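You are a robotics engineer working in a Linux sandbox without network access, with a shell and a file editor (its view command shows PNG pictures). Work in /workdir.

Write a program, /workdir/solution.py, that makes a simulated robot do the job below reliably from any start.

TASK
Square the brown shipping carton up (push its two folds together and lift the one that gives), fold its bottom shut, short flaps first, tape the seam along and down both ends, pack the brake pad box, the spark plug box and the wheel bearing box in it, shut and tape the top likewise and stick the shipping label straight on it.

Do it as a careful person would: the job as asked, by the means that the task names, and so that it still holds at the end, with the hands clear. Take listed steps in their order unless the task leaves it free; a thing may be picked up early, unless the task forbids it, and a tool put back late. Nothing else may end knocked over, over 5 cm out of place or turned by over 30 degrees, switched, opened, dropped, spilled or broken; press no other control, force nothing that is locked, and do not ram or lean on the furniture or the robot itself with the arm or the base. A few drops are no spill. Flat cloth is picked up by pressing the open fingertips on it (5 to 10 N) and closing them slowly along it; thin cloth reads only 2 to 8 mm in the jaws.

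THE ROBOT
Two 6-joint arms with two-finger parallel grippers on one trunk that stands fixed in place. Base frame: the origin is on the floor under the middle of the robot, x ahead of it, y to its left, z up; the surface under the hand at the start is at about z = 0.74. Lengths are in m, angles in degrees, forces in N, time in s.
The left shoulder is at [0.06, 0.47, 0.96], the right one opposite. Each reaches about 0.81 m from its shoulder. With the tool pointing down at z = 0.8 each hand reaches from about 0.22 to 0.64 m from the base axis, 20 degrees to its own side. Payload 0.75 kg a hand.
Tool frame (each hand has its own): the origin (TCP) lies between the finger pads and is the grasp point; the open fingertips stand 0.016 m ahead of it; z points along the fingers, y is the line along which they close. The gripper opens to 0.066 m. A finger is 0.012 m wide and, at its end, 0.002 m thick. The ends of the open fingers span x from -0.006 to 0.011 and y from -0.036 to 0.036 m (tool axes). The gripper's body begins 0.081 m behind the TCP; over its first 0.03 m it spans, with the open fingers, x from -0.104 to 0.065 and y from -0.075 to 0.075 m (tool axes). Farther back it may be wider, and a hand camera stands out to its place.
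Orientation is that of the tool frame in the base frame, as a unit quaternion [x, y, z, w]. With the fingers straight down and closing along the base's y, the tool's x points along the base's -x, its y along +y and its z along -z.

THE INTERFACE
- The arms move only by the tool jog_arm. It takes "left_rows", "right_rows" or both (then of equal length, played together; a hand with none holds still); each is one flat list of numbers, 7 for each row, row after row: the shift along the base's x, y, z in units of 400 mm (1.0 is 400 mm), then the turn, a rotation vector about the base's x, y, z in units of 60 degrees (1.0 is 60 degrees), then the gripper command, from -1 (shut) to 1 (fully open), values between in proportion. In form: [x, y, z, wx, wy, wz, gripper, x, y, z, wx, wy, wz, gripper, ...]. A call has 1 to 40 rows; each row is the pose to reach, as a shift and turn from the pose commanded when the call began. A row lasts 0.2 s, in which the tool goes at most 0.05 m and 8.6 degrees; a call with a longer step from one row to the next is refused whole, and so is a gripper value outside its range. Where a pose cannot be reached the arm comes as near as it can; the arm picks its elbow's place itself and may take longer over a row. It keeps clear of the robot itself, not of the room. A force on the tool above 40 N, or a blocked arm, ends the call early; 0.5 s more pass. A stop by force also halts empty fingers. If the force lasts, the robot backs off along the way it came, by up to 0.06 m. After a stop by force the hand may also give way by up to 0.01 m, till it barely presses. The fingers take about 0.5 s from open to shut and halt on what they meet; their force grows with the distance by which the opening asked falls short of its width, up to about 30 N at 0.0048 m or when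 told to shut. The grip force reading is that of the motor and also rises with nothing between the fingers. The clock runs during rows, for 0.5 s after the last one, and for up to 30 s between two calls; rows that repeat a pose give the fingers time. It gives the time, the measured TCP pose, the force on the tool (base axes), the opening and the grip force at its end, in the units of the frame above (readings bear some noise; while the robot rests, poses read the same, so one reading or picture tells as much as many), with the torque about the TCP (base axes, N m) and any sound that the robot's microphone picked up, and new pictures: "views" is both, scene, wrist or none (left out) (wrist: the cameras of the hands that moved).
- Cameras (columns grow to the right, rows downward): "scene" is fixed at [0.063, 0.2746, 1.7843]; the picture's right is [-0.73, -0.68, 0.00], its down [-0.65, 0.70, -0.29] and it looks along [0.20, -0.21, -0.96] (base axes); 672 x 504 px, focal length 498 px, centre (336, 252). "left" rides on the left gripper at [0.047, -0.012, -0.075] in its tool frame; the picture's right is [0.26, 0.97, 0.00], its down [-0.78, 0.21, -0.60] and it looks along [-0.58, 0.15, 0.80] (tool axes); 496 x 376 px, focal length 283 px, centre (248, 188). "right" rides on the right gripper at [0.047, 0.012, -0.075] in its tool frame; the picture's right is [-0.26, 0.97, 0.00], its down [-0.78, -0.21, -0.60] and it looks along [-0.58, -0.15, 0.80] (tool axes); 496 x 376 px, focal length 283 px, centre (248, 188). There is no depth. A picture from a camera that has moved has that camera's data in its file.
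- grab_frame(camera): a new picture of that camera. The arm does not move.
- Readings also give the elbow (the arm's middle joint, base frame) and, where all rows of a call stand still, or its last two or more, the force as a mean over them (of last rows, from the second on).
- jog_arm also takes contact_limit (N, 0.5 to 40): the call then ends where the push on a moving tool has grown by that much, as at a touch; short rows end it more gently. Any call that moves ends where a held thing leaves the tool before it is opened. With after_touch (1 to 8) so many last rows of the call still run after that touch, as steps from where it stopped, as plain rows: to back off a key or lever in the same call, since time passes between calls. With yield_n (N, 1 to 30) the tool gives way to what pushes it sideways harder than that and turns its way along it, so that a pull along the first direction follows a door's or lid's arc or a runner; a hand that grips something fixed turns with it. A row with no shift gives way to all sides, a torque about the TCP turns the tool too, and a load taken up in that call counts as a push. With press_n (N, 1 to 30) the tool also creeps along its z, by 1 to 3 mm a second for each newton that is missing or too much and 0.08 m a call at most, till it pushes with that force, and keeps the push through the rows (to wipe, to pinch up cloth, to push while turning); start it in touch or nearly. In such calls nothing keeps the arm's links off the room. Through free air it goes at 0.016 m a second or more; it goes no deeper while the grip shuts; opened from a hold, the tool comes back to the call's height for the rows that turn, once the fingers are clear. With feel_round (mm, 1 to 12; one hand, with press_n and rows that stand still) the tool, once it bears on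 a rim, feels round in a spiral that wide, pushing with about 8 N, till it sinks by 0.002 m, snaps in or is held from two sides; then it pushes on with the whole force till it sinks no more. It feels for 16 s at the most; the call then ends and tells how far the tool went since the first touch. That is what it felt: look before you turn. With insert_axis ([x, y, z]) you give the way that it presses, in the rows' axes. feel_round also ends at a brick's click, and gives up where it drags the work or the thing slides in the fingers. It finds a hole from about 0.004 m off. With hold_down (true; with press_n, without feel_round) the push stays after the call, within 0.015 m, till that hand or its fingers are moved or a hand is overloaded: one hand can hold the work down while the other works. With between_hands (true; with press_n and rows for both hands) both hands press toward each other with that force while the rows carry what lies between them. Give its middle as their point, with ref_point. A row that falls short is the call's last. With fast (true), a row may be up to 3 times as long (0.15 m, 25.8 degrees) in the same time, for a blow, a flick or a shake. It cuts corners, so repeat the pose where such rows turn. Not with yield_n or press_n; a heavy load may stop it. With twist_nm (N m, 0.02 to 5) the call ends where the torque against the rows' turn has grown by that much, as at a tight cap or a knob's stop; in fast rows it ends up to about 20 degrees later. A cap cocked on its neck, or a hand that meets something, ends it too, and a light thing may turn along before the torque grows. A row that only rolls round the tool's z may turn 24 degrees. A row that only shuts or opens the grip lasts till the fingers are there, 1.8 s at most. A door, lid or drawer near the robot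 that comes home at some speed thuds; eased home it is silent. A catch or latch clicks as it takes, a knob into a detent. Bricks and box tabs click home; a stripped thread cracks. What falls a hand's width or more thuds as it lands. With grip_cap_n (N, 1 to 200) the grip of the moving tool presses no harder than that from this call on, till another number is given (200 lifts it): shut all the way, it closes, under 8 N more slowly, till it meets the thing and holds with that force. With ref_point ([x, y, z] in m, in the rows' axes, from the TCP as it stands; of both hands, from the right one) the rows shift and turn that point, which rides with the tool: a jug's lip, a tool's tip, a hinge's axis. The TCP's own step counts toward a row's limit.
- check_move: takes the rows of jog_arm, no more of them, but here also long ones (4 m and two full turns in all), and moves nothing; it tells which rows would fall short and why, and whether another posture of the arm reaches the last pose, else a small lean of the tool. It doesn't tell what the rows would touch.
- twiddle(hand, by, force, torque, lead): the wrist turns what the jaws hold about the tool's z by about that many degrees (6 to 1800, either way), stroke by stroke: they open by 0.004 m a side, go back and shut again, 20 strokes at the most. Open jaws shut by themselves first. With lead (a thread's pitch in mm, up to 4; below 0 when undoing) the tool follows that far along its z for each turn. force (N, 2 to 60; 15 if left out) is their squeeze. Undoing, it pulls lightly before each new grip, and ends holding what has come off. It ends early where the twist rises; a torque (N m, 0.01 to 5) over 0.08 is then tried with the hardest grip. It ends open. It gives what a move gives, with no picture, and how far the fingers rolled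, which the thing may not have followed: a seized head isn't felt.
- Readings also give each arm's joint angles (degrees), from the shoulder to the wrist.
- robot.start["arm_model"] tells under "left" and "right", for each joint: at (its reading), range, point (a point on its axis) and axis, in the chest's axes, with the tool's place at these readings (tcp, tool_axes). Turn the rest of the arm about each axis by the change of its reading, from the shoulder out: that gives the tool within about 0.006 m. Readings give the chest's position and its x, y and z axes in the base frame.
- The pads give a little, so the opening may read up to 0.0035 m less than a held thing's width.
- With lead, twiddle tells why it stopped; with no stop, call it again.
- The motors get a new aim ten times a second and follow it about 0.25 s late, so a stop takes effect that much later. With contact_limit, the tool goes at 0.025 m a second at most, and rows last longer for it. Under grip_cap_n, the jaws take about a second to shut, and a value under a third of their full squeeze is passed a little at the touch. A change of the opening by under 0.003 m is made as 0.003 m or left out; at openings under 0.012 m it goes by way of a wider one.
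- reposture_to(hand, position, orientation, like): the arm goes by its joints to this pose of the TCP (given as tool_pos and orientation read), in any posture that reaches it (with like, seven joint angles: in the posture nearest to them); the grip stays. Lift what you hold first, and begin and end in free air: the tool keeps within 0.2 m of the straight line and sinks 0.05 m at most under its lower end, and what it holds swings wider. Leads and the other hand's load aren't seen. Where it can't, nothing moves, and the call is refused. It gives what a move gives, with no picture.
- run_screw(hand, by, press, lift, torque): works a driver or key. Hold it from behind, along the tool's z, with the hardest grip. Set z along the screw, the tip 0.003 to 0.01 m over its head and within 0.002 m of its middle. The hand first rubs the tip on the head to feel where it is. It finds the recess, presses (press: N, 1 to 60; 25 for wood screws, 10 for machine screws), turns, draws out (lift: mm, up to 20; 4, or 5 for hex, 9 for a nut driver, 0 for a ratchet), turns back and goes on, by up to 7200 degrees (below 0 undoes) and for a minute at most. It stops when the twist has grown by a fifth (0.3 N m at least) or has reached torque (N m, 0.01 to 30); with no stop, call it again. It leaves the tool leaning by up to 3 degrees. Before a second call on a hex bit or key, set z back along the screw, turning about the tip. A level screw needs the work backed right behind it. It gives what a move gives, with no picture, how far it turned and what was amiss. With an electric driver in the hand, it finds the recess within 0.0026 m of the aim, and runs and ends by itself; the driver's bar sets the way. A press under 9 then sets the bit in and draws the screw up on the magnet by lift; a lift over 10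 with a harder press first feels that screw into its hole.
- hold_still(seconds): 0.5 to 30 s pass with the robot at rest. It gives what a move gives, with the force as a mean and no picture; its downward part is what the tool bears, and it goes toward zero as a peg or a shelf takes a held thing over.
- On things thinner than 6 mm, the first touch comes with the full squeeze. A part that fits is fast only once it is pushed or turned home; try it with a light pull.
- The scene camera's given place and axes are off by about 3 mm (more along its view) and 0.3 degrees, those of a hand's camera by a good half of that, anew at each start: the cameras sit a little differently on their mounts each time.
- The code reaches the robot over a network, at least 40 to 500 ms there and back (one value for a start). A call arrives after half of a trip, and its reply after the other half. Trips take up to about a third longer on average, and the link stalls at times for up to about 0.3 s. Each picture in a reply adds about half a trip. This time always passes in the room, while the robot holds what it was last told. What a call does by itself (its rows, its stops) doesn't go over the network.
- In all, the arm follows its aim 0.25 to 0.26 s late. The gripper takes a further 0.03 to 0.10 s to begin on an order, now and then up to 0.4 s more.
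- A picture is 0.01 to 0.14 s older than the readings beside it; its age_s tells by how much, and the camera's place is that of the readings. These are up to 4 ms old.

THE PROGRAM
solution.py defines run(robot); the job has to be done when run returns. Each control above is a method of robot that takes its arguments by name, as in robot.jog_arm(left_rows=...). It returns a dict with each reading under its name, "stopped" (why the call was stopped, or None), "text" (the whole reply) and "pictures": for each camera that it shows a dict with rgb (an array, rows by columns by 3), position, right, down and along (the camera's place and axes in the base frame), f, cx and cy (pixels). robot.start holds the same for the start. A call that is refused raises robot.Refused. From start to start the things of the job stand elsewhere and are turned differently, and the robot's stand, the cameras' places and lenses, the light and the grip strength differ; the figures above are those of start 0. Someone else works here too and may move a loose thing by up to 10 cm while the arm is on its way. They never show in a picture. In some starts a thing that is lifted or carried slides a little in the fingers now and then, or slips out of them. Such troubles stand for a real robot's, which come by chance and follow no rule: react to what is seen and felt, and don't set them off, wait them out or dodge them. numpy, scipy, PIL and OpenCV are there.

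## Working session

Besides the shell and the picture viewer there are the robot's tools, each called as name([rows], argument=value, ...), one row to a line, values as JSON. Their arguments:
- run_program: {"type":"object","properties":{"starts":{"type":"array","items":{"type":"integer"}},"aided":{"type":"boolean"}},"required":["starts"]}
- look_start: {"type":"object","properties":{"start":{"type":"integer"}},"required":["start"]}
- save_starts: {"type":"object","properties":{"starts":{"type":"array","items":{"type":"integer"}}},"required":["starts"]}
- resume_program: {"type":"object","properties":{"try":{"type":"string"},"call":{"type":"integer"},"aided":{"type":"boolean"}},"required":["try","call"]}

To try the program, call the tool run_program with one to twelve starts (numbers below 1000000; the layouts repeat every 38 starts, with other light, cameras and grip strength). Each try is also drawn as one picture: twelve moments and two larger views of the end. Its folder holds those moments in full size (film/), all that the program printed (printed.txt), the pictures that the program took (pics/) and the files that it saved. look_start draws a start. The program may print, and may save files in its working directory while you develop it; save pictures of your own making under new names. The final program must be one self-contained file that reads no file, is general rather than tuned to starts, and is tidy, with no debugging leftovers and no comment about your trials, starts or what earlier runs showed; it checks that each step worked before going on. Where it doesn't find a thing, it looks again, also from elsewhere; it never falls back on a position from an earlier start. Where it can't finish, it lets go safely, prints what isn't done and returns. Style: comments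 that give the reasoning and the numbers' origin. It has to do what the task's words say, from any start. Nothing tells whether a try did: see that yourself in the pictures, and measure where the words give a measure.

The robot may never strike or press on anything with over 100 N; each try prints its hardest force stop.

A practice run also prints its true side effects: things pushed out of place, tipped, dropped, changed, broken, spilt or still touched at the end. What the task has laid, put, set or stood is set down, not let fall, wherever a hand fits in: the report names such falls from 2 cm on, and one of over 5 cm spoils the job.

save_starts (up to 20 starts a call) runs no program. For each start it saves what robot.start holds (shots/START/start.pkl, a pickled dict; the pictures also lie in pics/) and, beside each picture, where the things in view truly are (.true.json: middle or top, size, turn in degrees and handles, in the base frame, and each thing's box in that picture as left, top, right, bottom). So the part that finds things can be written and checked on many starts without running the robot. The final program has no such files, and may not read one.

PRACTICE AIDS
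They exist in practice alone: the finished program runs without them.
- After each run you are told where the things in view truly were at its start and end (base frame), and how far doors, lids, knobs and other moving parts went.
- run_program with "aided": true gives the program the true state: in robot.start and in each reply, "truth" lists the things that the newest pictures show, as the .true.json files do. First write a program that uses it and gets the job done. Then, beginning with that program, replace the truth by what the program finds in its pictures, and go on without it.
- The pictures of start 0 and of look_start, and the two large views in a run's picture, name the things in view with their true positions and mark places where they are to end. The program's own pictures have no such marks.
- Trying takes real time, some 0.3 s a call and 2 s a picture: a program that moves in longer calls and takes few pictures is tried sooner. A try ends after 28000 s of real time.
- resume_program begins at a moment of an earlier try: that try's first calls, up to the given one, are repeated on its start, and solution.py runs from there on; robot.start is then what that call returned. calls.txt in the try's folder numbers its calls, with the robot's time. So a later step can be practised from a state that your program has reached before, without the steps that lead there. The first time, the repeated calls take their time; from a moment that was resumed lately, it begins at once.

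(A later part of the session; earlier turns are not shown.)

```bash
cd /workdir; sed -n 1,330p src/p4_job.py
```

```text
# ------------------------------------------------------------------ the job

GUN_SEAT = tilt(0, 41, 180)
OPEN_FLAPS, SHORT_SHUT, RESTING, SHUT = (0, 0), (94, 0), (94, 53), (94, 90)     # the short and long flaps' angles
# Opening the carton: the angle of its walls, the left hand's lean, and the newtons along it and down,
# which balance its creases (0.42 N m in all) and its weight.
OPENING = [(2, 22, 0, 0), (2, 22, 14, 0), (8, 24, 14, 1), (16, 27, 13, 1.5), (22, 30, 12, 2), (32, 39, 11, 2.5),
           (44, 48, 10, 4), (56, 45, 10, 5), (68, 36, 9, 7), (80, 28, 7, 9), (92, 28, 5, 10)]


class Job:
    def __init__(self, robot):
        self.rig = Rig(robot)
        self.left, self.right = self.arms = self.rig.arms
        self.things = {}        # where the loose things were last seen
        self.carton = self.corner = self.work = self.edge = self.gun_home = None
        self.hinge = BOTTOM_UP

    def both(self, poses, steps, **options):
        """Move both hands through poses(*step), which gives a waypoint for each."""
        way = [poses(*step) for step in steps]
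        self.rig.move({arm: [w[arm] for w in way] for arm in way[0]}, **{'touching': True, 'turn': 20, 'speed': 0.05, **options})

    def rise(self, height, *arms):
        self.rig.move({arm: (np.r_[arm.aim[0][:2], max(arm.aim[0][2], height)], None, None, np.zeros(3))
                       for arm in arms or self.arms})

    def park(self, *arms):
        """From here the arms hide nothing on the table from the scene camera."""
        poses = {arm: (np.array([0.22, 0.58 * arm.side, 1.06]), tilt(35 * arm.side, 0), OPEN) for arm in arms or self.arms}
        away = {arm: pose for arm, pose in poses.items() if np.linalg.norm(arm.pos - pose[0]) > 0.03}
        if away:
            self.rig.travel(away)

    def obstacles(self, *but):
        return [block for name, spot in self.things.items() if name not in but for block in blocks(name, spot)]

    # -------------------------------------------------------------- looking

    def scene(self):
        """A picture of the table with the arms out of the way."""
        self.park()
        return View(self.rig.look())

    def survey(self):
        view = self.scene()
        self.edge = find_table_edge(view)
        # Here both arms reach every step of the work, and the carton does not tip over the table's edge.
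        self.work = Spot((max(0.35, self.edge + 0.095), 0.005), -21)
        for name in ('gun', 'label', *BOXES):
            self.locate(name, view)
        return view

    def locate(self, name, view=None):
        """Where a loose thing is now. What the scene camera can't see is sought with the hands'
        cameras, beginning where the likeliest match was."""
        spot, share = find_thing(view or self.scene(), name)
        self.report(name, spot, share)  # DEBUG
        outlooks = [np.array([x, y * side, 1.05]) for x, y in ((0.3, 0.25), (0.42, 0.25), (0.3, 0.42), (0.42, 0.42)) for side in (1, -1)]
        outlooks.sort(key=lambda place: np.linalg.norm(place + 0.05 * X - spot.centre))
        while share < 0.5:
            if not outlooks:
                raise Trouble(f'the {name} is not to be seen')
            arm = self.left if outlooks[0][1] > 0 else self.right
            self.park(*(a for a in self.arms if a is not arm))
            self.rig.travel({arm: (outlooks.pop(0), tilt(0, -10), OPEN)})
            spot, share = find_thing(View(self.rig.look(arm.name)), name)
            self.report(name, spot, share)  # DEBUG
        self.things[name] = spot
        return spot

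    def look_closely(self, arm, colours, bodies, point):
        """Find a thing, given as its bodies where it is thought to be, with the camera of the hand that
        is about to take it. That cancels the errors of the scene camera and of the arm's readings.
        Gives what to add to a point of the thing, and to its yaw, to get the hand's aim."""
        def shifted(*figures):
            turn = turned(np.eye(3), figures[3:])
            return [point + figures[:3] + (body - point) @ turn.T for body in bodies]

        view = View(self.rig.look(arm.name))
        mask, spread, best = view.mask(*colours), (0.03, 0.03, 0.006, 3, 3, 8), (None, -1)
        for first in [np.zeros(3)] + [0.022 * heading(a) for a in range(0, 360, 60)]:
            best = max(best, view.fit(mask, shifted, np.r_[first, 0, 0, 0], spread, 0.02), key=lambda fit: fit[1])
            if best[1] > 0.78:
                break
        figures, share = best
        print('close', np.round(figures[:3] * 1000), np.round(figures[3:], 1), round(share, 2))  # DEBUG
        self.keep(view, shifted(*figures))  # DEBUG
        if share < 0.5 or np.linalg.norm(figures[:3]) > 0.045:
            raise Trouble('it is not where it was seen')
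        return arm.pos + (point + figures[:3] - arm.pos) @ turned(np.eye(3), figures[3:]) - point, figures[5]

    def find_carton(self, flaps, near=None, view=None):
        view = view or self.scene()
        spot, corner, share = find_standing(view, near or self.carton, self.hinge, flaps)
        keep(view, view.fitted)  # DEBUG
        self.report('carton', spot, share, corner)  # DEBUG
        if share < 0.55:
            raise Trouble('the carton does not stand as it should')
        self.carton, self.corner = spot, corner
        return spot

    # -------------------------------------------------------------- squaring

    def find_lying(self):
        spot, corner, share = find_lying(self.scene())
        self.report('lying', spot, share, corner)  # DEBUG
        if share < 0.5:
            raise Trouble('the carton is not to be seen on its side')
        return spot, corner

    def square(self):
        self.survey()
        carton, corner = self.find_lying()
        for _ in range(2):
            goal = self.room_to_square(carton)
            if corner > 15 or goal is carton:
                break
            print('goal', goal)  # DEBUG
            self.slide_flat(carton, goal)
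            carton, corner = self.find_lying()
        self.push_open(carton, corner)
        self.stand_up(*self.find_lying())

    def in_folds(self, carton, corner, lean, along=0, down=0, outside=0.0, raised=(0, 0)):
        """Poses with the outer fingertips in the grooves of the two folds, pushing toward each other.
        Once the rising wall meets the left hand's inner fingertip, that one takes over."""
        def rising(angle):
            return cos(angle) * carton.u + sin(angle) * Z

        # The left hand needs room to lean, so it shoves the carton to the right while that is still easy.
        low = carton(np.interp(corner, [20, 44], [0, np.clip(carton.centre[1] + 0.03, 0, 0.05)]) - HALF_LONG, 0, TABLE + 0.003)
        high = low + 2 * HALF_LONG * carton.u + 2 * HALF_WIDE * rising(corner)
        low = low + OPEN * (rising(max(lean, corner + 3.5)) - rising(lean))
        poses = {}
        for arm, place, angle, up in zip(self.arms, (low, high), (lean, 18), raised):
            inward = arm.side * carton.u
            axes = tilt(azimuth(inward), angle, -90 * arm.side)
            poses[arm] = (*at(place - outside * inward + up * Z, axes, jaw(axes, -inward)), OPEN,
                          along * inward - down * (arm is self.right) * Z)
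        return poses

    def room_to_square(self, carton):
        """The place near the flat carton's own at which the hands get at both folds."""
        @functools.cache
        def hands(y):
            """Their low points on the way, from the middle of a carton that lies so far to the left."""
            spot = Spot((0, y), 0)
            poses = [self.in_folds(spot, 2, 22, outside=0.02)] + [self.in_folds(spot, *step) for step in OPENING]
            points = np.vstack([hand_points(*pose) for both in poses for pose in both.values()]) - spot.centre
            return points[points[:, 2] < TABLE + 0.09]

        obstacles = self.obstacles()
        board = np.vstack([corners(np.linspace(-1, 1, 21), [-1, 1], [0]), corners([-1, 1], np.linspace(-1, 1, 15), [0])])
        board = board * [FLAT_SPAN, FLAT_DEPTH, 0] + [HALF_WIDE, 0, TABLE + 0.005]

        def placed(spot, points):
            return spot.centre + points @ rot(Z, spot.yaw).T

        def cost(spot):
            edge = placed(spot, board)
            short = (max(0, 0.012 - clearance(placed(spot, hands(spot.centre[1])), obstacles))
                     + max(0, 0.010 - clearance(np.vstack([edge, placed(carton.toward(spot, 0.5), board)]), obstacles))
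                     + max(0, edge[:, 0].max() - farthest) + max(0, self.edge - 0.02 - edge[:, 0].min()))
            awkward = max(0, 0.35 - spot.centre[0]) + max(0, abs(spot.centre[1] - 0.04) - 0.07)       # for the arms
            moved = np.linalg.norm(spot.centre - carton.centre) + 0.002 * abs(spot.yaw - carton.yaw)
            return short + 0.3 * awkward + 0.03 * moved + 0.003 * (moved > 0) + 0.0005 * max(0, abs(spot.yaw + 90) - 10)

        farthest = max(0.56, placed(carton, board)[:, 0].max())     # the leaflet's stand begins at 0.59
        self.cost = cost  # DEBUG
        return min([carton] + [Spot(carton.centre + [dx, dy, 0], yaw) for dx in np.arange(-5, 4) * 0.025
                               for dy in np.arange(-7, 8) * 0.012 for yaw in [carton.yaw, *range(-104, -75, 7)]], key=cost)

    def slide_flat(self, start, goal):
        """The pads grip the board better than the table does, as long as the hands are upright."""
        def on_top(spot, height, newtons):
            return {arm: (*at(spot(HALF_WIDE - 0.12 * arm.side, 0, TABLE + height), tilt(spot.yaw + 90, 0)), OPEN, -newtons * Z)
                    for arm in self.arms}

        self.rig.travel(on_top(start, 0.12, 0))
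        self.rig.place(on_top(start, 0.03, 0))
        self.both(on_top, [(start, 0.01, 0), (start, 0.01, 6)], speed=0.03)
        self.both(on_top, [(goal, 0.01, 6), (goal, 0.01, 0), (goal, 0.03, 0)], speed=0.04, turn=10)
        self.rise(TABLE + 0.15)

    def push_open(self, carton, corner):
        """Push the folds together while lifting the right one, and lean the carton on past square,
        for its creases spring back by about 44 degrees."""
        rig, left, right = self.rig, self.left, self.right

        def beside(outside, raised):
            return self.in_folds(carton, 2, 22, 0, 0, outside, raised)

        rig.travel(beside(0.02, (0.13, 0.13)))
        rig.place(beside(0.02, (0.015, 0.012)), speed=0.1)
        rig.move(beside(0.02, (-0.008, -0.016)), speed=0.02, touching=True)
        # Where the fingertips read when they are on the table tells their true height.
        raised = [(arm.pos + arm.axes @ jaw(arm.axes, arm.side * Y))[2] - TABLE for arm in self.arms]
        print('table', np.round(raised, 4))  # DEBUG
        for outside in (0.016, 0.012, 0.008, 0.004):
            rig.move(beside(outside, raised), speed=0.02)

        def hold(*step):
            return self.in_folds(carton, *step, 0.002, raised)

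        for step in OPENING:
            self.both(hold, [step])
            if step[0] > 30: self.check(step[0])  # DEBUG
        # From here on the push down keeps the carton from sliding, and the left hand is in the way.
        rig.move({left: (left.aim[0] + 0.14 * Z - 0.1 * carton.u, None, None, np.zeros(3))})
        rig.move({right: [hold(corner, 0, along, 8)[right] for corner, along in ((102, 3), (112, 2), (122, 1), (135, 1))]},
                 speed=0.05, touching=True)
        self.check('deep')  # DEBUG
        rig.wait(20)
        rig.move({right: [hold(corner, 0, down / 3, down)[right] for corner, down in ((122, 6), (110, 5), (98, 4), (86, 2), (76, 0))]},
                 speed=0.08, touching=True)
        self.check('back')  # DEBUG
        self.rise(TABLE + 0.24)

    def stand_up(self, lying, corner):
        """A quarter turn between the hands sets the carton on its top flaps."""
        start, end = lying.moved(0.145 * cos(corner), -0.018, 90), Spot((self.work.centre[0] + 0.075, -0.02), 0)
        slant = 90 - corner
        self.quarter_turn(HALF_LONG, (start, 0.145, -8, slant + 3, 4 - slant), (end, 0.155, 82, slant, -slant))
        self.rise(BOTTOM_UP + FLAP + 0.03)
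        self.find_carton(OPEN_FLAPS, end.moved(-0.056, 0, -90))

    # -------------------------------------------------------------- flaps

    def fold_short_flaps(self):
        """Both at once, so that the pushes cancel. A level push would shear the carton, whose
        corners are softer than the flaps' creases, so the fold is begun from above: the sloping
        back of a finger slides down the flap's edge. A crease springs back by 44 degrees, so the
        flaps are held well below level, or the long flaps would jam on them."""
        carton, rig, hinge = self.find_carton(OPEN_FLAPS), self.rig, self.hinge

        def hands(angle, lean, back=0.0, newtons=4, gap=BOARD):
            """With back, the flap's edge lies that far up the finger; else the tip is on its face.
            The hands' rails pass each other only if the jaws are open or the hands lean outward."""
            poses, opening = {}, OPEN * (angle < 55)
            for arm in self.arms:
                out = -arm.side * carton.u
                point, normal = on_flap(carton, out, hinge, angle, FLAP if back else 0.055, gap)
                # Slanted by 13 degrees, the lump on the hand's side passes inside the upright long flap.
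                axes = rot(carton.u, 13) @ tilt(azimuth(-out), lean, -90 * arm.side)
                push = -newtons * (unit(out + Z) if back else normal)
                poses[arm] = (*at(point, axes, jaw(axes, -out, back, opening)), opening, push)
            return poses

        plough = [(0, -12, 0.010, 0), (5, -12, 0.014, 3), (15, -12, 0.020, 3), (25, -12, 0.025, 3), (36, -12, 0, 3)]
        press = [(55, 12), (72, 16), (90, 17), (106, 16), (122, 14), (138, 9), (153, 2)]
        start = hands(0, -12, 0.01, 0, 0.02)
        rig.travel({arm: [(start[arm][0] + 0.04 * Z, start[arm][1], OPEN)] + [hands(*s)[arm] for s in press] for arm in self.arms})
        rig.place(start, speed=0.08)
        self.both(hands, plough, speed=0.025)
        self.check('plough')  # DEBUG
        self.both(hands, press[:1], turn=10)
        self.check('shut')  # DEBUG
        self.both(hands, press[1:])
        self.check('deep')  # DEBUG
        rig.wait(14)
        self.both(hands, [(*s, 0, 0) for s in press[-2:0:-1]], speed=0.08)
        self.rise(hinge + FLAP + 0.05)
        self.check('short done')  # DEBUG

    def fold_long_flaps(self):
        """Both at once with the shut fingertips, and held shut long enough for the creases to set.
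        They spring back to about 50 degrees, from where one hand can press both down."""
        carton, rig, hinge = self.find_carton(SHORT_SHUT), self.rig, self.hinge
        extra = {arm: np.zeros(3) for arm in self.arms}

        def hands(angle, radius, share=1.0, gap=BOARD):
            poses = {}
            for arm in self.arms:
                out = arm.side * carton.v
                point, normal = on_flap(carton, out, hinge, angle, radius, gap)
                axes = tilt(azimuth(-out) + 40 * (arm is self.left), np.interp(angle, [55, 82], [45, 50]))
                edge = TIP - 0.006 * np.clip(5 * axes[:, 0] @ normal, -1, 1) * X
                moment = 0.4 * min(angle / 44, 1)       # N m, as a crease resists
                poses[arm] = (*at(point, axes, edge), 0.0, share * (extra[arm] - moment / radius * normal))
            return poses

        steps = [(10, 0.066), (20, 0.065), (30, 0.064), (42, 0.063), (55, 0.062), (70, 0.061), (82, 0.060), (90, 0.060)]
        rig.travel({arm: [hands(0, 0.125, 0, 0.035)[arm]] + [hands(*s)[arm] for s in steps] for arm in self.arms})
        rig.place(hands(0, 0.066, 0, 0.024), speed=0.08)
        self.both(hands, [(0, 0.066)], speed=0.02)
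        for step in steps:
            self.both(hands, [step], speed=0.03 if step[0] < 60 else 0.05)
            self.check(step)  # DEBUG
            for arm in self.arms:       # creases differ: add the push that the hand's lag shows to be missing
                extra[arm] += 0.6 * np.linalg.solve(arm.give() + 0.001 * np.eye(3), arm.lag())
        rig.wait(14)
        self.both(hands, [(80, 0.06, 0.6), (65, 0.06, 0.25), (50, 0.06, 0), (30, 0.06, 0), (30, 0.075, 0, 0.03)])
        self.rise(hinge + FLAP + 0.05)
        self.check('long done')  # DEBUG

    # -------------------------------------------------------------- turning the carton

    def bring_to_work(self):
        """Pinch a long flap and move the carton by it. The hands reach the long flaps and the seam
        only when the seam points away from the robot."""
        rig, hand = self.rig, self.right

        def pinch(carton, height, opening):
            return carton(0, -HALF_WIDE, self.hinge + height), tilt(carton.yaw + 180, 22), opening

        for _ in range(3):
            start = self.find_carton(OPEN_FLAPS)
            if np.linalg.norm(start.centre - self.work.centre) < 0.016 and abs(start.yaw - self.work.yaw) < 5:
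                return
            way = [pinch(start.toward(self.work, f), 0.0685, 0.0) for f in np.linspace(0, 1, 11)]
            rig.travel({hand: [pinch(start, 0.135, OPEN)] + way})
            rig.place({hand: pinch(start, 0.0675, OPEN)}, speed=0.08)
            rig.grip(hand, 0)
            rig.move({hand: way}, turn=20, speed=0.05, touching=True)
            rig.grip(hand, 0.04)
            self.rise(self.hinge + 0.135, hand)
            self.carton = self.work
        self.find_carton(OPEN_FLAPS)

    def quarter_turn(self, half, first, last):
        """Clamp the carton between the hands, turn it and set it down. First and last are the grip's
        spot and height, the hands' roll, and the left and right hand's pitch; the finger pads hold on
        the walls only while that is within about 12 degrees of square to them."""
        def clamp(share, lift=0.0, gap=0.0, newtons=0):
            grip, poses = first[0].toward(last[0], share), {}
            roll, *pitches = np.array(first[2:]) * (1 - share) + np.array(last[2:]) * share
            # Following this height, the edge over which the carton tips stays level.
```

```bash
cd /workdir; sed -n 330,650p src/p4_job.py
```

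```text
            # Following this height, the edge over which the carton tips stays level.
            height = TABLE + first[1] * cos(90 * share) + last[1] * sin(90 * share) + lift
            for arm, pitch in zip(self.arms, pitches):
                out = arm.side * grip.v
                axes = rot(grip.v, roll + 7 * arm.side) @ tilt(azimuth(-out), 90) @ rot(Y, pitch)
                poses[arm] = (*at(grip(0, 0, height) + (half + BOARD + gap) * out, axes), OPEN, -newtons * out)
            return poses

        turn = [(share, 0.022, 0, 9) for share in np.linspace(0, 1, 7)]
        if self.left.pos[2] > TABLE + 0.2:
            self.rig.travel({arm: [clamp(0, 0.09, 0.03)[arm]] + [clamp(*step)[arm] for step in turn] for arm in self.arms})
        self.rig.place(clamp(0, 0, 0.025))
        self.both(clamp, [(0,), (0, 0, 0, 9)], speed=0.03)
        self.check('clamped')  # DEBUG
        self.both(clamp, turn, speed=0.06, turn=25)
        self.check('turned')  # DEBUG
        self.both(clamp, [(1, -0.008, 0, 9), (1, -0.008), (1, 0, 0.025)], speed=0.03)
        self.check('quarter')  # DEBUG

    def turn_over(self):
        """Two quarter turns, with a new grip in between. The grips are high enough for the hands to
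        pass over the label feeder."""
        carton, midway = self.find_carton(SHUT), self.work.moved(-0.025, 0, 6)
        self.quarter_turn(HALF_WIDE, (carton.moved(0.015), 0.158, 162, -13, -6), (midway, 0.139, 72, -8, 0))
        self.quarter_turn(HALF_WIDE, (midway.moved(0.072), 0.157, 72, -8, 0), (self.work.moved(-0.02, 0, 3), 0.105, -18, 10, 10))
        self.rise(UPRIGHT + FLAP + 0.06)
        self.hinge = UPRIGHT
        self.find_carton(OPEN_FLAPS, self.work)

    # -------------------------------------------------------------- tape

    def take_gun(self):
        """The gun's weight turns it in the jaws till its handle rests on the hand's body, with the
        hand leaning 41 degrees to it; taken at 33 degrees, it hardly swings. The wrist is all but
        straight here, so the hand goes by its joints as far as it can."""
        rig, hand, gun = self.rig, self.right, self.locate('gun')
        grip, axes = gun(*GUN_GRIP[:2], GUN_MIDDLE + GUN_GRIP[2]), tilt(gun.yaw, 33, 180)

        def above(*heights):
            return {hand: [(grip + height * Z, axes) for height in heights]}

        rig.travel(above(0.18, 0.06, 0.04, 0.02, 0))
        rig.travel(above(0.06, 0.04, 0.02, 0))
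        shift, turn = self.look_closely(hand, ['red'], gun_bodies(*gun.centre[:2], gun.yaw), grip)
        grip, axes = grip + shift, rot(Z, turn) @ axes
        rig.place(above(0.04), speed=0.1)
        rig.place(above(0), speed=0.05)
        rig.grip(hand, 0)
        show(hand); print('width', hand.width)  # DEBUG
        if abs(hand.width - 0.022) > 0.004:
            raise Trouble('the hand missed the handle')
        self.gun_home = np.maximum(grip, [0.362, -1, 0]), rot(Z, gun.yaw + turn) @ GUN_SEAT      # nearer, the hand meets the platform
        hand.holding = 'gun'
        rig.move({hand: (grip + 0.06 * Z, axes, None, 3 * Z)}, speed=0.05, touching=True)
        hand.push = np.zeros(3)
        hand.contact = GUN_SEAT.T @ (GUN_ROLLER - GUN_GRIP)
        hand.load, hand.load_at = GUN_WEIGHT, GUN_SEAT.T @ (0.03 * X - GUN_GRIP)
        rig.travel({hand: (grip + 0.3 * Z, axes)})

    def return_gun(self):
        rig, hand, (grip, axes) = self.rig, self.right, self.gun_home
        for heights in ((0.3, 0.06, 0.04, 0.02, 0), (0.06, 0.04, 0.02, 0)):
            rig.travel({hand: [(grip + height * Z, axes) for height in heights]})
        rig.place({hand: (grip + 0.03 * Z, axes)}, speed=0.1)
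        hand.load, hand.contact, hand.holding = 0.0, TIP, None
        rig.move({hand: (grip - 0.003 * Z, axes)}, speed=0.02, touching=True)
        rig.grip(hand, OPEN)
        rig.move({hand: (grip + 0.06 * Z, axes)}, speed=0.1)
        rig.travel({hand: (grip + 0.2 * Z, axes)})

    def tape_seam(self):
        """Up the far wall, along the seam and down the near wall, while the left hand holds the flaps
        down. The tape takes hold from about 5 N on a wall and 9 N on the springy top. It is heard
        to rip off the roll every 20 mm, and to snap when it is cut."""
        carton, rig, left, right = self.find_carton(RESTING), self.rig, self.left, self.right
        top, end = self.hinge + BOARD, HALF_LONG + BOARD + ROLLER_RADIUS
        off = np.zeros(3)       # what to add to the roller's place to get the arm's aim

        def across(height, newtons=0):
            return (*at(carton(-0.03 - height / 2, 0, top + height), tilt(carton.yaw, 38), TIP + 0.004 * X), OPEN, -newtons * Z)

        def beside(height, newtons=0):
            return (*at(carton(-0.03, 0.058, top + height), tilt(carton.yaw - 50, 45), TIP + 0.004 * X), 0.0, -newtons * Z)

        def roller(along, height, rake, forward=0, down=0):
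            """Rake: how far the handle leans ahead of the roller, from upright."""
            axes = np.c_[-Z, carton.u, -carton.v] @ rot(Z, rake) @ GUN_SEAT
            return (*at(carton(along, 0, top + height) + off, axes, right.contact), None, forward * carton.u - down * Z)

        def roll(*steps, speed=0.03, wait=0):
            rig.heard.clear()
            rig.move({right: [roller(*s) for s in steps]}, speed=speed, turn=15, touching=True, wait=wait)
            self.check_gun(steps[-1], top)  # DEBUG
            return rig.heard

        def feel(direction):
            off[:] -= direction * (right.lag() @ direction)

        self.take_gun()
        rig.travel({right: [roller(0.06, 0.085, 0), roller(end, 0, 0), roller(0, 0, 20), roller(-end, -0.07, 56)]})
        rig.place({right: roller(0.06, 0.085, 0)})
        self.check_gun('hover', top)  # DEBUG
        off -= find_roller(View(rig.look()), carton.moved(0.06), top + 0.085)
        print('off', np.round(1000 * off @ carton.u), np.round(1000 * off @ carton.v))  # DEBUG
        rig.move({right: roller(end + 0.05, 0.06, 14)})
        rig.travel({left: across(0.12)})
        rig.place({left: across(0.055)}, speed=0.1)
        rig.move({left: [across(0.035, 1), across(0, 12), across(0, 18)]}, speed=0.03, touching=True)
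        rig.place({right: roller(end + 0.035, -0.056, 0)})
        # The gun must never move back, or it tears the tape off; so take up the joints' slack first.
        roll((end + 0.025, -0.048, 0))
        for newtons in (3, 4.5, 6, 7.5, 9):
            if 'rip' in roll((end, -0.046, 0, -newtons), speed=0.02, wait=2):
                break
        else:
            raise Trouble('the tape does not take hold')
        newtons = max(newtons + 1, 6)
        roll((end, -0.008, 0, -newtons))
        on_wall = right.point() @ carton.u
        for height in np.arange(0.002, 0.04, 0.007):       # till the roller runs on to the top
            roll((end, height, 0, -newtons))
            if right.point() @ carton.u < on_wall - 0.012:
                break
        roll((end - 0.012, height + 0.002, 3, -3), (end - 0.022, 0.010, 5, -3, 8), (0.085, 0.008, 8, -3, 9))
        feel(Z)
        roll((0.055, 0.008, 10, -3, 10))
        rig.move({left: [across(0), across(0.045)]}, speed=0.05)
        rig.move({left: [beside(0.045), beside(0.002)]}, speed=0.06)
        rig.move({left: beside(0, 16)}, touching=True)
        roll((-0.04, 0.008, 30, -1, 10))
        feel(Z)
        roll((-0.07, 0.008, 38, -1, 10), (-0.095, 0.008, 48, -1, 10))
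        on_top = right.point()[2]
        for along in np.arange(-0.103, -0.18, -0.008):     # till it runs off the top
            roll((along, 0.008, 50, -1, 9))
            if right.point()[2] < on_top - 0.012:
                break
        feel(carton.u)
        roll((along, -0.018, 55, 1, 1))
        roll((along, -0.018, 56, 8, 1))
        # Brought upright, the gun sets its blade on the tape, 25 mm behind the roller.
        for height, rake in ((-0.035, 56), (-0.05, 56), (-0.06, 56), (-0.07, 56), (-0.07, 48), (-0.07, 40), (-0.07, 30)):
            if 'snap' in roll((along, height, rake, 8, 1)):
                break
        roll((along, height, rake), (along - 0.03, height, 35))
        rig.move({right: roller(along - 0.03, 0.04, 30)}, speed=0.06)
        rig.move({left: [beside(0), beside(0.08)]}, speed=0.06)
        rig.move({right: roller(-end, 0.08, 20)})
        self.park(left)
        self.return_gun()
        self.check_tape()

    def check_tape(self):
        view = self.scene()
        carton = self.find_carton(SHUT, view=view)
        self.show_tape(view)  # DEBUG
        strip = view.plan(view.mask('tape'), carton, np.arange(-0.11, 0.11, 0.004), np.arange(-0.008, 0.009, 0.004), self.hinge + BOARD)
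        print('strip', strip.mean())  # DEBUG
        if np.mean(strip > 0.5) < 0.9:
            raise Trouble('the tape does not cover the seam')

    # -------------------------------------------------------------- packing

    def grasp_for(self, name, box):
        """The hand, the yaw and the shift along the box with which most room is left round the hand."""
        length, width, _ = BOXES[name]
        arm = self.left if box.centre[1] > 0 else self.right
        obstacles = self.obstacles(name) + [PLATFORM, Block(self.carton, 2 * HALF_LONG + 0.01, 2 * HALF_WIDE + 0.01, UPRIGHT + FLAP)]
        choices = []
        for turn in range(0, 360, 90 if length == width else 180):
            for shift in (0, -0.012, 0.012):
                spot = box.moved(0, 0, turn).moved(shift)
                poses = [(spot(0, 0, TABLE + height), tilt(spot.yaw, 0), min(width + 0.016, OPEN)) for height in (0.024, 0.05, 0.08, 0.14)]
                room = clearance(np.vstack([hand_points(*pose) for pose in poses]), obstacles)
                twist = abs(wrap(spot.yaw - azimuth(box.centre - arm.shoulder)))
                choices.append((min(room, 0.012) - 0.2 * abs(shift) - twist * 1e-5 - (twist > 160), room, spot, shift))
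        return (arm, *max(choices, key=lambda c: c[0])[1:])

    def slide_box(self, name, box):
        """Draw a box that stands too near something out into the open, with the fingertips on its top."""
        rig, arm = self.rig, self.grasp_for(name, box)[0]
        length, width, height = BOXES[name]
        obstacles = self.obstacles(name) + [PLATFORM, Block(self.carton, 2 * HALF_LONG + 0.01, 2 * HALF_WIDE + 0.01, UPRIGHT + FLAP)]

        def on_top(spot, above=0.0, newtons=0):
            return (*at(spot(0, 0, TABLE + height + above), tilt(spot.yaw, 0)), 0.0, -newtons * Z)

        def room(spot):
            return min(clearance(hand_points(*on_top(spot)), obstacles), 0.015) - 1e-5 * abs(wrap(spot.yaw - azimuth(box.centre - arm.shoulder)))

        def merit(shift):
            path = np.vstack([cuboid(Spot(box.centre + f * shift, box.yaw), length, width, TABLE + 0.01, TABLE + 0.02) for f in (0.3, 0.6, 1)])
            return (min(self.grasp_for(name, Spot(box.centre + shift, box.yaw))[1], 0.02) + min(clearance(path, obstacles), 0.005)
                    + min(path[:, 0].min() - self.edge, 0) - 0.05 * np.linalg.norm(shift))

        press = max((box.moved(along, 0, turn) for along in (0, -0.2 * length, 0.2 * length) for turn in range(0, 360, 45)), key=room)
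        shift = max((distance * heading(a) for distance in (0.025, 0.05) for a in range(0, 360, 30)), key=merit)
        goal = Spot(press.centre + shift, press.yaw)
        print('slide box', box, press, np.round(shift, 3), room(press), merit(shift))  # DEBUG
        rig.travel({arm: on_top(press, 0.2)})
        rig.place({arm: on_top(press, 0.02)})
        rig.move({arm: [on_top(press), on_top(press, 0, 4), on_top(goal, 0, 4), on_top(goal), on_top(goal, 0.02)]}, speed=0.03, touching=True)
        self.rise(1.0, arm)

    def pack(self, name, side, floor):
        """The hand's rail (0.15 m) only just fits across the carton (0.17 m). Leaning the hand
        sideways puts the box down beside the middle, so that there is room for two rows."""
        rig, (length, width, height) = self.rig, BOXES[name]
        carton = self.find_carton(OPEN_FLAPS)
        for slides_left in (2, 1, 0):
            box = self.locate(name)
            arm, room, spot, along = self.grasp_for(name, box)
            print('grasp', arm.name, round(room, 3), spot, along)  # DEBUG
            if room > 0.004 or not slides_left:
                break
            self.slide_box(name, box)
        grip, axes, opening = spot(0, 0, TABLE + 0.024), tilt(spot.yaw, 0), min(width + 0.016, OPEN)
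        rig.travel({arm: [(grip + 0.22 * Z, axes, OPEN), (grip, axes)]})
        rig.place({arm: (grip + 0.075 * Z, axes)})
        shift, turn = self.look_closely(arm, [BOX_COLOURS[name], 'white'], [cuboid(box, length, width, TABLE, TABLE + height)], grip)
        grip, axes = grip + shift, rot(Z, turn) @ axes
        rig.place({arm: (grip + 0.035 * Z, axes, opening)}, speed=0.08)
        rig.place({arm: (grip, axes)}, speed=0.05)
        rig.grip(arm, 0, 12)
        print(name, arm.width)  # DEBUG
        if abs(arm.width - width) > 0.005:
            raise Trouble('the hand missed the box')
        arm.holding = name
        rig.move({arm: (grip + 0.22 * Z, axes)})
        axes = rot(carton.u, side * 20) @ tilt(carton.yaw, 0)
        low = floor + 0.024 * cos(20) + width / 2 * sin(20)

        def inside(across, height):
            return carton(along - 0.003, side * across, height), axes

        rig.travel({arm: [inside(0.022, 0.985), inside(0.032, low)]})
        rig.place({arm: inside(0.022, 0.97)})
        for step in ((0.022, 0.9), (0.032, 0.86), (0.032, low - 0.005)):
            rig.move({arm: inside(*step)}, speed=0.05, touching=True)
            show(arm)  # DEBUG
        self.check('down', arm.name, name)  # DEBUG
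        arm.holding = None
        rig.grip(arm, OPEN)
        rig.move({arm: [inside(0.024, low + 0.025), inside(0.028, 0.86), inside(0.022, 0.9), inside(0.022, 0.985)]}, speed=0.08)
        self.check('packed', arm.name, 'box')  # DEBUG
        del self.things[name]

    # -------------------------------------------------------------- the label

    def stick_label(self):
        """Pinch the end that stands out over the feeder, lay the other end on a long flap, and hold
        it there with the right hand while the left one comes off the glue. Then wipe it down."""
        rig, left, right, top, shelf = self.rig, self.left, self.right, UPRIGHT + BOARD, TABLE + FEEDER[2]
        carton, label = self.find_carton(SHUT), self.locate('label')
        shift, turn = np.zeros(3), 0.0

        def hold(spot, along, height, opening=None):
            """The hand comes from 45 degrees aside, where its rail passes the carton's edge."""
            return (*at(spot(along, 0, height) + shift, tilt(spot.yaw + turn, 65, 90) @ rot(Y, 45)), opening)

        rig.travel({left: [hold(label, -0.1, shelf + 0.2, OPEN), hold(label, -0.046, shelf)]})
        rig.place({left: hold(label, -0.1, shelf + 0.025)}, speed=0.1)
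        shift, turn = self.look_closely(left, ['white'], [cuboid(label, *LABEL, shelf, shelf)], label(-0.046, 0, shelf))
        rig.place({left: hold(label, -0.085, shelf, 0.03)}, speed=0.08)
        rig.place({left: hold(label, -0.046, shelf)}, speed=0.04)
        rig.grip(left, 0)
        rig.move({left: [hold(label, -0.04, shelf + 0.03), hold(label, -0.02, shelf + 0.08), hold(label, -0.02, shelf + 0.15)]},
                 speed=0.05, touching=True)
        self.check('lifted', 'scene', 'label')  # DEBUG
        goal = carton.moved(0, 0.043)
        rig.travel({left: hold(goal, -0.017, top + 0.12)})
        rig.place({left: hold(goal, -0.017, top + 0.095)})
        self.check('hover', 'scene', 'ship')  # DEBUG
        # The label hangs at 45 degrees; its far end stays put while the hand sinks round it.
        rig.move({left: [hold(goal, -0.017, top + 0.07), hold(goal, -0.03, top + 0.052), hold(goal, -0.032, top + 0.049)]},
                 speed=0.03, touching=True)

        def dab(across, height, newtons=0):
            return (*at(goal(0.04, across, top + height), tilt(carton.yaw + 120, 20 - 220 * across)), 0.0, -newtons * Z)

        def wipe(along, opening, height=0.0, newtons=0):
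            return (*at(goal(along, 0, top + height), tilt(carton.yaw, 35), TIP + 0.004 * X), opening, -newtons * Z)

        rig.travel({right: dab(0, 0.09)})
        rig.move({right: [dab(0, 0.012), dab(0, 0, 4)]}, speed=0.04, touching=True)
        self.check('dab', 'scene', 'ship')  # DEBUG
        rig.grip(left, 0.014)
        rig.move({left: [hold(goal, -0.075, top + 0.048), hold(goal, -0.10, top + 0.09)]}, speed=0.03, touching=True)
        rig.move({right: [dab(0, 0), dab(0, 0.025), dab(-0.1, 0.025), dab(-0.1, 0.008), dab(-0.1, 0, 10)]}, speed=0.05, touching=True)
        rig.travel({left: wipe(0.03, 0.016, 0.07)})
        for opening in (0.016, 0.05):
            rig.move({left: [wipe(0.03, opening, 0.03)]})
            rig.move({left: [wipe(0.045, opening, 0.01), wipe(0.045, opening, 0, 3), wipe(-0.055, opening, 0, 3), wipe(-0.055, opening),
                             wipe(-0.055, opening, 0.03)]}, speed=0.04, touching=True)
            self.check('wiped', 'scene', 'ship')  # DEBUG
        rig.move({right: [dab(-0.1, 0), dab(-0.1, 0.03)]}, speed=0.05)
        self.rise(top + 0.12)
        self.park()
        self.check('end', 'scene', 'ship')  # DEBUG

    def steps(self):
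        return [('square the carton up', self.square),
                ('turn it', self.bring_to_work),
                ("fold the bottom's short flaps", self.fold_short_flaps),
                ("fold the bottom's long flaps", self.fold_long_flaps),
                ('tape the bottom', self.tape_seam),
                ('turn the carton over', self.turn_over),
                ('set it straight', self.bring_to_work),
                ('pack the brake pad box', lambda: self.pack('brake pad box', -1, FLOOR)),
                ('pack the spark plug box', lambda: self.pack('spark plug box', 1, FLOOR)),
                ('pack the wheel bearing box', lambda: self.pack('wheel bearing box', 1, FLOOR + BOXES['spark plug box'][2])),
                ("fold the top's short flaps", self.fold_short_flaps),
                ("fold the top's long flaps", self.fold_long_flaps),
                ('tape the top', self.tape_seam),
                ('stick the label on', self.stick_label)]
```

```bash
cd /workdir; cat src/dbg.py src/dbg_eyes.py dev/mock.py; cat dev/p.sh; cat /tmp/main.py
```

```text
# ---- debug helpers
import pickle, traceback
np.set_printoptions(linewidth=200, suppress=True, precision=4)
CLIPS = []; SHOTS = []
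def clips():
    if CLIPS:
        c = max(CLIPS, key=lambda c: np.abs(c[1] - c[2]).max())
        if np.abs(c[1] - c[2]).max() > 12: print('CLIP', len(CLIPS), c[0][0], c[1][3:].astype(int), c[2][3:].astype(int))
        CLIPS.clear()
def remark(r):
    rem = [l for l in r['text'].split('\n') if l and not l.startswith(('left_', 'right_', 'chest', 'time_s', 'left joints', 'right joints', 'stops so far', 'heard: rip', 'heard: snap'))]
    if rem: print('REMARK', r['time_s'], rem)
def short_names(r):
    return {t['name'].replace('brown shipping carton', 'C').replace(' flap', '').replace('bottom', 'bot').replace('C ', ''): t for t in r.get('truth', [])}
def truth(rig, cam='scene'):
    r = rig.robot.grab_frame(camera=cam); SHOTS.append((cam, np.asarray(r['pictures'][cam]['position']).tolist(), int(np.asarray(r['pictures'][cam]['rgb'], int).sum()), r.get('truth')))
    return short_names(r)
def corner(T):
    for k, f in (('left wall', 0), ('right wall', 0), ('back wall', 1)):
        if k in T: return 180 - T[k]['now'] if f else T[k]['now']
def state(rig, cam='scene', names=(), T=None):
    T = T or truth(rig, cam); c = T.get('C', {})
    print('  t', rig.time, 'ang', corner(T), c.get('centre'), 'yaw', c.get('yaw'), 'tilt', c.get('tilt'), {k: round(v['now']) for k, v in sorted(T.items()) if k.endswith(('top', 'bot')) and abs(v['now']) > 2},
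          [(k[:5], v.get('centre'), v.get('yaw'), v.get('tilt')) for k, v in T.items() if any(n in k for n in names)] or '')
    return T
def show(*arms):
    for a in arms: print(' ', a.name[0], 'lag', np.round(a.lag() * 1000).astype(int), 'F', np.round(a.force).astype(int), 'at', np.round(a.point(), 3), 'q', np.round(a.joints).astype(int), end='')
    print()
def resumed(rig):
    for a in rig.arms:
        if rig.robot.start[a.name + '_grasp_force'] > 8: a.grip = 0
def guarded(f):
    def run(robot):
        try: f(robot)
        except Exception: print(traceback.format_exc()[-900:])
        pickle.dump(SHOTS, open('truths.pkl', 'wb')); print('\n' * 3 + ' ' * 3000)
    return run
def _check(self, what, cam='scene', *names):
    print('--', what, end=' '); show(*self.arms); state(self.rig, cam, names)
def _check_gun(self, what, top):
    c, R = self.carton, self.right; T = truth(self.rig); g = T.get('red tape gun'); F = np.c_[c.u, c.v, Z]
    G = R.axes @ GUN_SEAT.T; I = lambda x: ' '.join('%d' % round(v) for v in x); true = ''
    mid = [np.array(T[k]['centre']) + 0.122 * c.u * np.sign((c.centre - T[k]['centre']) @ c.u) for k in ('left wall', 'right wall') if k in T]
    if mid: self.mid = mid[0] * [1, 1, 0]
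    mid = getattr(self, 'mid', c.centre)
    if g:
        d = unit(np.array(g['centre']) - g['handles'][0]); z = unit(G[:, 2] - d * (G[:, 2] @ d)); Gt = np.c_[d, np.cross(z, d), z] @ rot(Z, -10.3)
        true = 'TRUE %s psi %.0f' % (I(1000 * (g['centre'] + Gt @ GUN_ROLLER - mid - top * Z) @ F), math.degrees(math.atan2(Gt[:, 0] @ c.u, -Gt[2, 0])))
    print('--', what if isinstance(what, str) else I(np.array(what) * [1000, 1000, 1, 1, 1][:len(what)]), '| rol', I(1000 * (R.point() - c(0, 0, top)) @ F), '| lag', I(1000 * R.lag() @ F), '| F', I(R.force @ F), '| psi', round(math.degrees(math.atan2(G[:, 0] @ c.u, -G[2, 0]))),
          true, '| box', I(1000 * (mid - c.centre) @ F[:, :2]), 'w%.1f' % (1000 * R.width), ''.join(h[0] for h in self.rig.heard))
Job.check, Job.check_gun = _check, _check_gun
def face(d, o, a, b, w, h, px=0.0005):
    i, j = np.meshgrid(np.arange(w / px), np.arange(h / px)); P = o + i[..., None] * px * a + j[..., None] * px * b - d['position']
    z = P @ d['along']; return cv2.remap(np.ascontiguousarray(d['rgb']), (d['cx'] + d['f'] * (P @ d['right']) / z - 0.5).astype('f4'), (d['cy'] + d['f'] * (P @ d['down']) / z - 0.5).astype('f4'), cv2.INTER_CUBIC)
KEPT = [0]
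def keep(view, bodies):
    im = cv2.resize(view.rgb[..., ::-1], None, fx=2, fy=2, interpolation=cv2.INTER_CUBIC); P = np.vstack(bodies); a, b, t, n = view.outline(bodies)
    for p in view.pixels(P[a] + t * (P[b] - P[a])): cv2.circle(im, (int(2 * p[0] + 1), int(2 * p[1] + 1)), 1, (255, 255, 0), -1)
    if im.shape[1] > 1000:
        c = np.clip(np.int32(2 * view.pixels(P.mean(0))), [248, 188], [im.shape[1] - 248, im.shape[0] - 188]); im = im[c[1] - 188:c[1] + 188, c[0] - 248:c[0] + 248]
    else: im = cv2.resize(im, None, fx=0.5, fy=0.5, interpolation=cv2.INTER_AREA)
    KEPT[0] += 1; cv2.imwrite('fit%02d.jpg' % KEPT[0], im)
def _report(self, name, spot, share, corner_=None):
    T = short_names(self.rig.last); t = None; more = ''
    if name == 'carton':
        yaw = next((T[k]['yaw'] for k in ('C', 'inside') if k in T), None)
        for p, q in (('left wall', 'right wall'), ('C', 'back wall')):
            if p in T and q in T and yaw is not None: t = Spot((np.array(T[p]['centre']) + T[q]['centre']) / 2, yaw); break
        more = 'corner %.1f true %s' % (corner_, corner(T)) + ' ' + str({k: round(v['now']) for k, v in sorted(T.items()) if k.endswith(('top', 'bot')) and abs(v['now']) > 2})
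    elif name == 'lying':
        more = 'corner %.1f true %s' % (corner_, corner(T))
        if 'C' in T: t = Spot(T['C']['centre'], T['C']['yaw'])
    else:
        k = {'gun': 'red tape gun', 'label': 'shipping label'}.get(name, name)
        if k in T: t = Spot(T[k]['centre'], T[k]['yaw'] + 90 * (name == 'label'))
    print('SEE', name[:6], spot, '%.2f' % share, '' if t is None else 'err %.0f %.0f %.0f' % (*(1000 * (spot.centre - t.centre)[:2]), wrap(spot.yaw - t.yaw, 90)), more)
def _show_tape(self, view):
    c, top = self.carton, self.hinge + BOARD; KEPT[0] += 1
    cv2.imwrite('fit%02d.jpg' % KEPT[0], face(self.rig.last['pictures']['scene'], c(-0.2, 0.15, top), c.u, -c.v, 0.3968, 0.3008, 0.0008)[..., ::-1])
Job.report, Job.show_tape, Job.keep = _report, _show_tape, staticmethod(keep)
def do(job, first=0, last=99):
    for what, step in job.steps()[first:last]:
        print('=====', what, job.rig.time); step()
"""offline kinematic check: load the debug build with an ideal rig and ideal eyes"""
import sys, pickle, numpy as np, types, os, subprocess
sys.path.insert(0,'/workdir/dev')
src=''.join(open('/workdir/src/'+f).read() for f in ['p1_arms.py','dbg.py','p2_things.py','p3_eyes.py','p4_job.py','dbg_eyes.py'])
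open('/tmp/built.py','w').write(src); sys.path.insert(0,'/tmp')
import built as S
from built import *
from layouts import things
def pic(s,cam='scene'):
    d=pickle.load(open(f'/workdir/shots/{s}/start.pkl','rb'))['pictures'][cam]; return {k:np.array(v) if k!='f' else v for k,v in d.items()}
def load(p):
    import json; d=json.load(open(p.replace('.png','.json'))); d={k:np.array(v) if isinstance(v,list) else v for k,v in d.items()}; d['rgb']=cv2.imread(p)[...,::-1].copy(); return d
def flat_of(T):
    for k,d in (('',0.085),(' back wall',-0.085),(' left wall',0.12),(' right wall',-0.12)):
        n='brown shipping carton'+k
        if n in T:
            yaw=next(T[m]['yaw'] for m in ('brown shipping carton','brown shipping carton inside') if m in T)
            return Spot(T[n]['centre'],yaw).moved(d)
def known(T):
    o={n:Spot(T[n]['centre'],T[n]['yaw']) for n in BOXES}; o['label']=Spot(T['shipping label']['centre'],T['shipping label']['yaw']+90)
    if 'red tape gun' in T: o['gun']=Spot(T['red tape gun']['centre'],T['red tape gun']['yaw'])
    return o
GUNS={3:(447,-349,-5),9:(507,-256,6),10:(384,-381,11),11:(520,-352,25),13:(472,-318,-5),15:(385,-331,10),16:(479,-383,-1),20:(470,-500,30),25:(604,-359,-14),32:(410,-352,0),35:(486,-377,21)}
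EDGES={**{s:0.25 for s in (2,7,8,12,16,22,25,29,30,31,33,34,35,37)},19:0.3}
class FakeRobot:
    def __init__(s,n): s.start=pickle.load(open(f'/workdir/shots/{n}/start.pkl','rb'))
LOG=[]; LEAN={}
def play(self,wanted,options):
    n=len(next(iter(wanted.values())))
    for i in range(n):
        for a,st in wanted.items():
            pos,axes,a.grip,a.push,a.slack,a.aim=st[i]; a.command=(pos,axes); a.pos,a.axes=a.aim; a.joints=a.inverse(a.pos,a.axes,a.joints); a.width=a.grip
            if a.grip==0 and 'grip_cap_n' in options: a.width=self.next_width
        LOG.append((self.stage,[(a.pos,a.axes,a.joints.copy(),a.grip,a.load,a.command) for a in self.arms],self.free,self.job.state()))
    self.time+=0.2*n+0.8; CLIPS.clear(); self.heard+=['rip']
def mock(n,edge=None):
    S.print=lambda *a,**k:None
    S.Rig.play=play; S.Rig.stage=''; S.Rig.free=False; S.Rig.wait=lambda s,t:setattr(s,'time',s.time+t); S.Rig.look=lambda *a:None; S.View=lambda *a:None
    if not hasattr(S.Rig,'travel0'):
        S.Rig.travel0=S.Rig.travel
        def travel(s,g): s.free=True; s.travel0(g); s.free=False
        S.Rig.travel=travel
    if not hasattr(S.Arm,'wr0'):
        S.Arm.wr0=S.Arm.within_reach
        def wr(a,pos,axes,*r):
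            o=a.wr0(pos,axes,*r); d=np.linalg.norm(turn_between(axes,o[1]))
            if d>1: k=(LOG[-1][0][:2] if LOG else '',a.name[0]); LEAN[k]=max(LEAN.get(k,(0,0)),(round(d),round(float(pos[2]),3)))
            return o
        S.Arm.within_reach=wr
    LEAN.clear()
    S.Job.check=S.Job.check_gun=S.Job.report=S.Job.check_tape=lambda *a:None; S.show=S.keep=lambda *a:None
    T=things(n); K=known(T); flat=[flat_of(T).moved(-0.085),2]
    if 'gun' not in K: g=GUNS[n]; K['gun']=Spot(np.array(g[:2])/1000,g[2])
    S.find_table_edge=lambda v:edge or EDGES.get(n,0.2); S.find_lying=lambda v:(flat[0],flat[1],1); S.find_roller=lambda *a:np.zeros(3)
    j=S.Job(FakeRobot(n)); j.rig.job=j; j.flaps=None; j.notes=[]
    def thing(v,name,*a): j.rig.next_width=BOXES[name][1] if name in BOXES else 0.022*(name=='gun'); return K[name],1
    S.find_thing=thing
    def fc(flaps,near=None,view=None): j.park(); j.flaps=flaps; j.carton=near or j.carton; j.corner=90; return j.carton
    j.find_carton=fc; j.look_closely=lambda *a:(np.zeros(3),0.0)
    j.state=lambda:(dict(j.things),j.carton,j.hinge,j.flaps)
    sf=j.slide_flat
    def slide(a,b): sf(a,b); flat[0]=b; j.notes.append('slide')
    po=j.push_open
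    def push_open(c,k): j.notes.append('cost %.3f'%j.cost(c)); po(c,k); flat[:]=c.moved(np.clip(c.centre[1]+0.03,0,0.05)+0.015),80
    j.push_open=push_open
    j.slide_flat=slide; sb=j.slide_box
    def slide_box(name,box):
        k=len(LOG); sb(name,box); arm=0 if box.centre[1]>0 else 1; P=np.array([l[1][arm][0] for l in LOG[k:]]); low=P[P[:,2]<P[:,2].min()+0.002]
        K[name]=Spot(box.centre+low[-1]-low[0],box.yaw); j.notes.append('box '+name[:3]+str(np.round((low[-1]-low[0])[:2]*1000)))
    j.slide_box=slide_box
    LOG.clear(); return j
sh=[np.array([0.06,0.47,0.96]),np.array([0.06,-0.47,0.96])]
def stats():
    out={}
    for st in dict.fromkeys(l[0] for l in LOG):
        L=[l for l in LOG if l[0]==st]; rows=[l[1] for l in L]; o=out[st]={}
        for k in (0,1):
            q=np.array([r[k][2] for r in rows]); room=np.minimum(q-JOINT_RANGE[:,0],JOINT_RANGE[:,1]-q); i,jj=np.unravel_index(room.argmin(),room.shape)
            w=np.array([r[k][0]-HAND*r[k][1][:,2] for r in rows]); d=np.linalg.norm(w-sh[k],axis=1)
            C=np.array([r[k][5][0]+hand_shape(r[k][3])@r[k][5][1].T for r in rows]); plat=np.hypot(np.maximum(C[...,0]-0.16,0),np.maximum(C[...,2]-0.83,0)).min(1)
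            H=np.array([r[k][0]+hand_shape(r[k][3])@r[k][1].T for r in rows]); near=(1,'',0); box=(1,0)
            for i2,(l,h) in enumerate(zip(L,H)):
                th,c,hinge,flaps=l[3]
                if h[:,2].min()<0.85:
                    for n,sp in th.items():
                        if not((n=='gun' and 'tape' in st) or n in st): near=min(near,(clearance(h,blocks(n,sp)),n[:5],i2))
                if l[2] and c is not None and flaps is not None: box=min(box,(Block(c,0.25,0.18,hinge+FLAP*cos(min(flaps))+0.004).distance(h),i2))
            o['LR'[k]]=dict(room=(room.min(),jj,i),reach=(d.max(),d.argmax()),plat=(plat.min(),plat.argmin()),near=near,box=box,table=(H[...,2].min()-TABLE,0))
        hh=[np.linalg.norm((r[0][0]+hand_shape(r[0][3])@r[0][1].T)[:,None]-(r[1][0]+hand_shape(r[1][3])@r[1][1].T)[None],axis=2).min() for r in rows[::2]]
        o['hands']=(min(hh),2*int(np.argmin(hh))); o['n']=len(rows)
    return out
def problems():
    out=[]
    for st,o in stats().items():
        for k in 'LR':
            a=o[k]; p=[]
            if a['room'][0]<3: p.append('room %.0f j%d@%d'%a['room'])
            if a['reach'][0]>0.598: p.append('reach %.3f@%d'%a['reach'])
            if a['plat'][0]<0.03: p.append('plat %.3f@%d'%a['plat'])
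            if a['near'][0]<0.006: p.append('near %.3f %s@%d'%a['near'])
            if a['box'][0]<0.012: p.append('carton %.3f@%d'%a['box'])
            if p: out.append('%s/%d %s %s'%(st[:2]+st[-12:],o['n'],k,', '.join(p)))
        if o['hands'][0]<0.015: out.append('%s hands %.3f@%d'%(st[:2],*o['hands']))
    return out
if __name__=='__main__':
    for n in map(int,sys.argv[1:]):
        j=mock(n)
        for i,(what,step) in enumerate(j.steps()[:int(os.environ.get('LAST',99))]): j.rig.stage='%02d %s'%(i,what); step()
        print(n,round(j.rig.time),j.notes,' '.join('%s%s:%d@%.2f'%(*k,*v) for k,v in LEAN.items()),*problems(),sep=' | ',flush=True)
#!/bin/bash
# p.sh run start [from-regex] [width]
f=/workdir/runs/$(printf %03d $((10#$1)))_start$2/printed.txt; [ -f $f ] || f=$(ls /workdir/runs/$(printf %03d $((10#$1)))*/printed.txt | head -1)
grep -v '^\s*$' $f | grep -v '^ *[~^]*$' | sed -n "/${3:-.}/,\$p" | grep -v '^SEE \(brake\|spark\|wheel\|label\|gun\).* \(0\.[7-9].\|1\.00\)\( \|$\)' | grep -v '^  File\|^    ' | sed "s/ q \[[^]]*\]//g; s/ tilt 90//; s/ at \[[^]]*\]//g; s/\[ */[/g; s/'//g; s/  */ /g" | cut -c1-${4:-190}

@guarded
def run(robot):
    j = Job(robot); do(j, 0, 4)
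```

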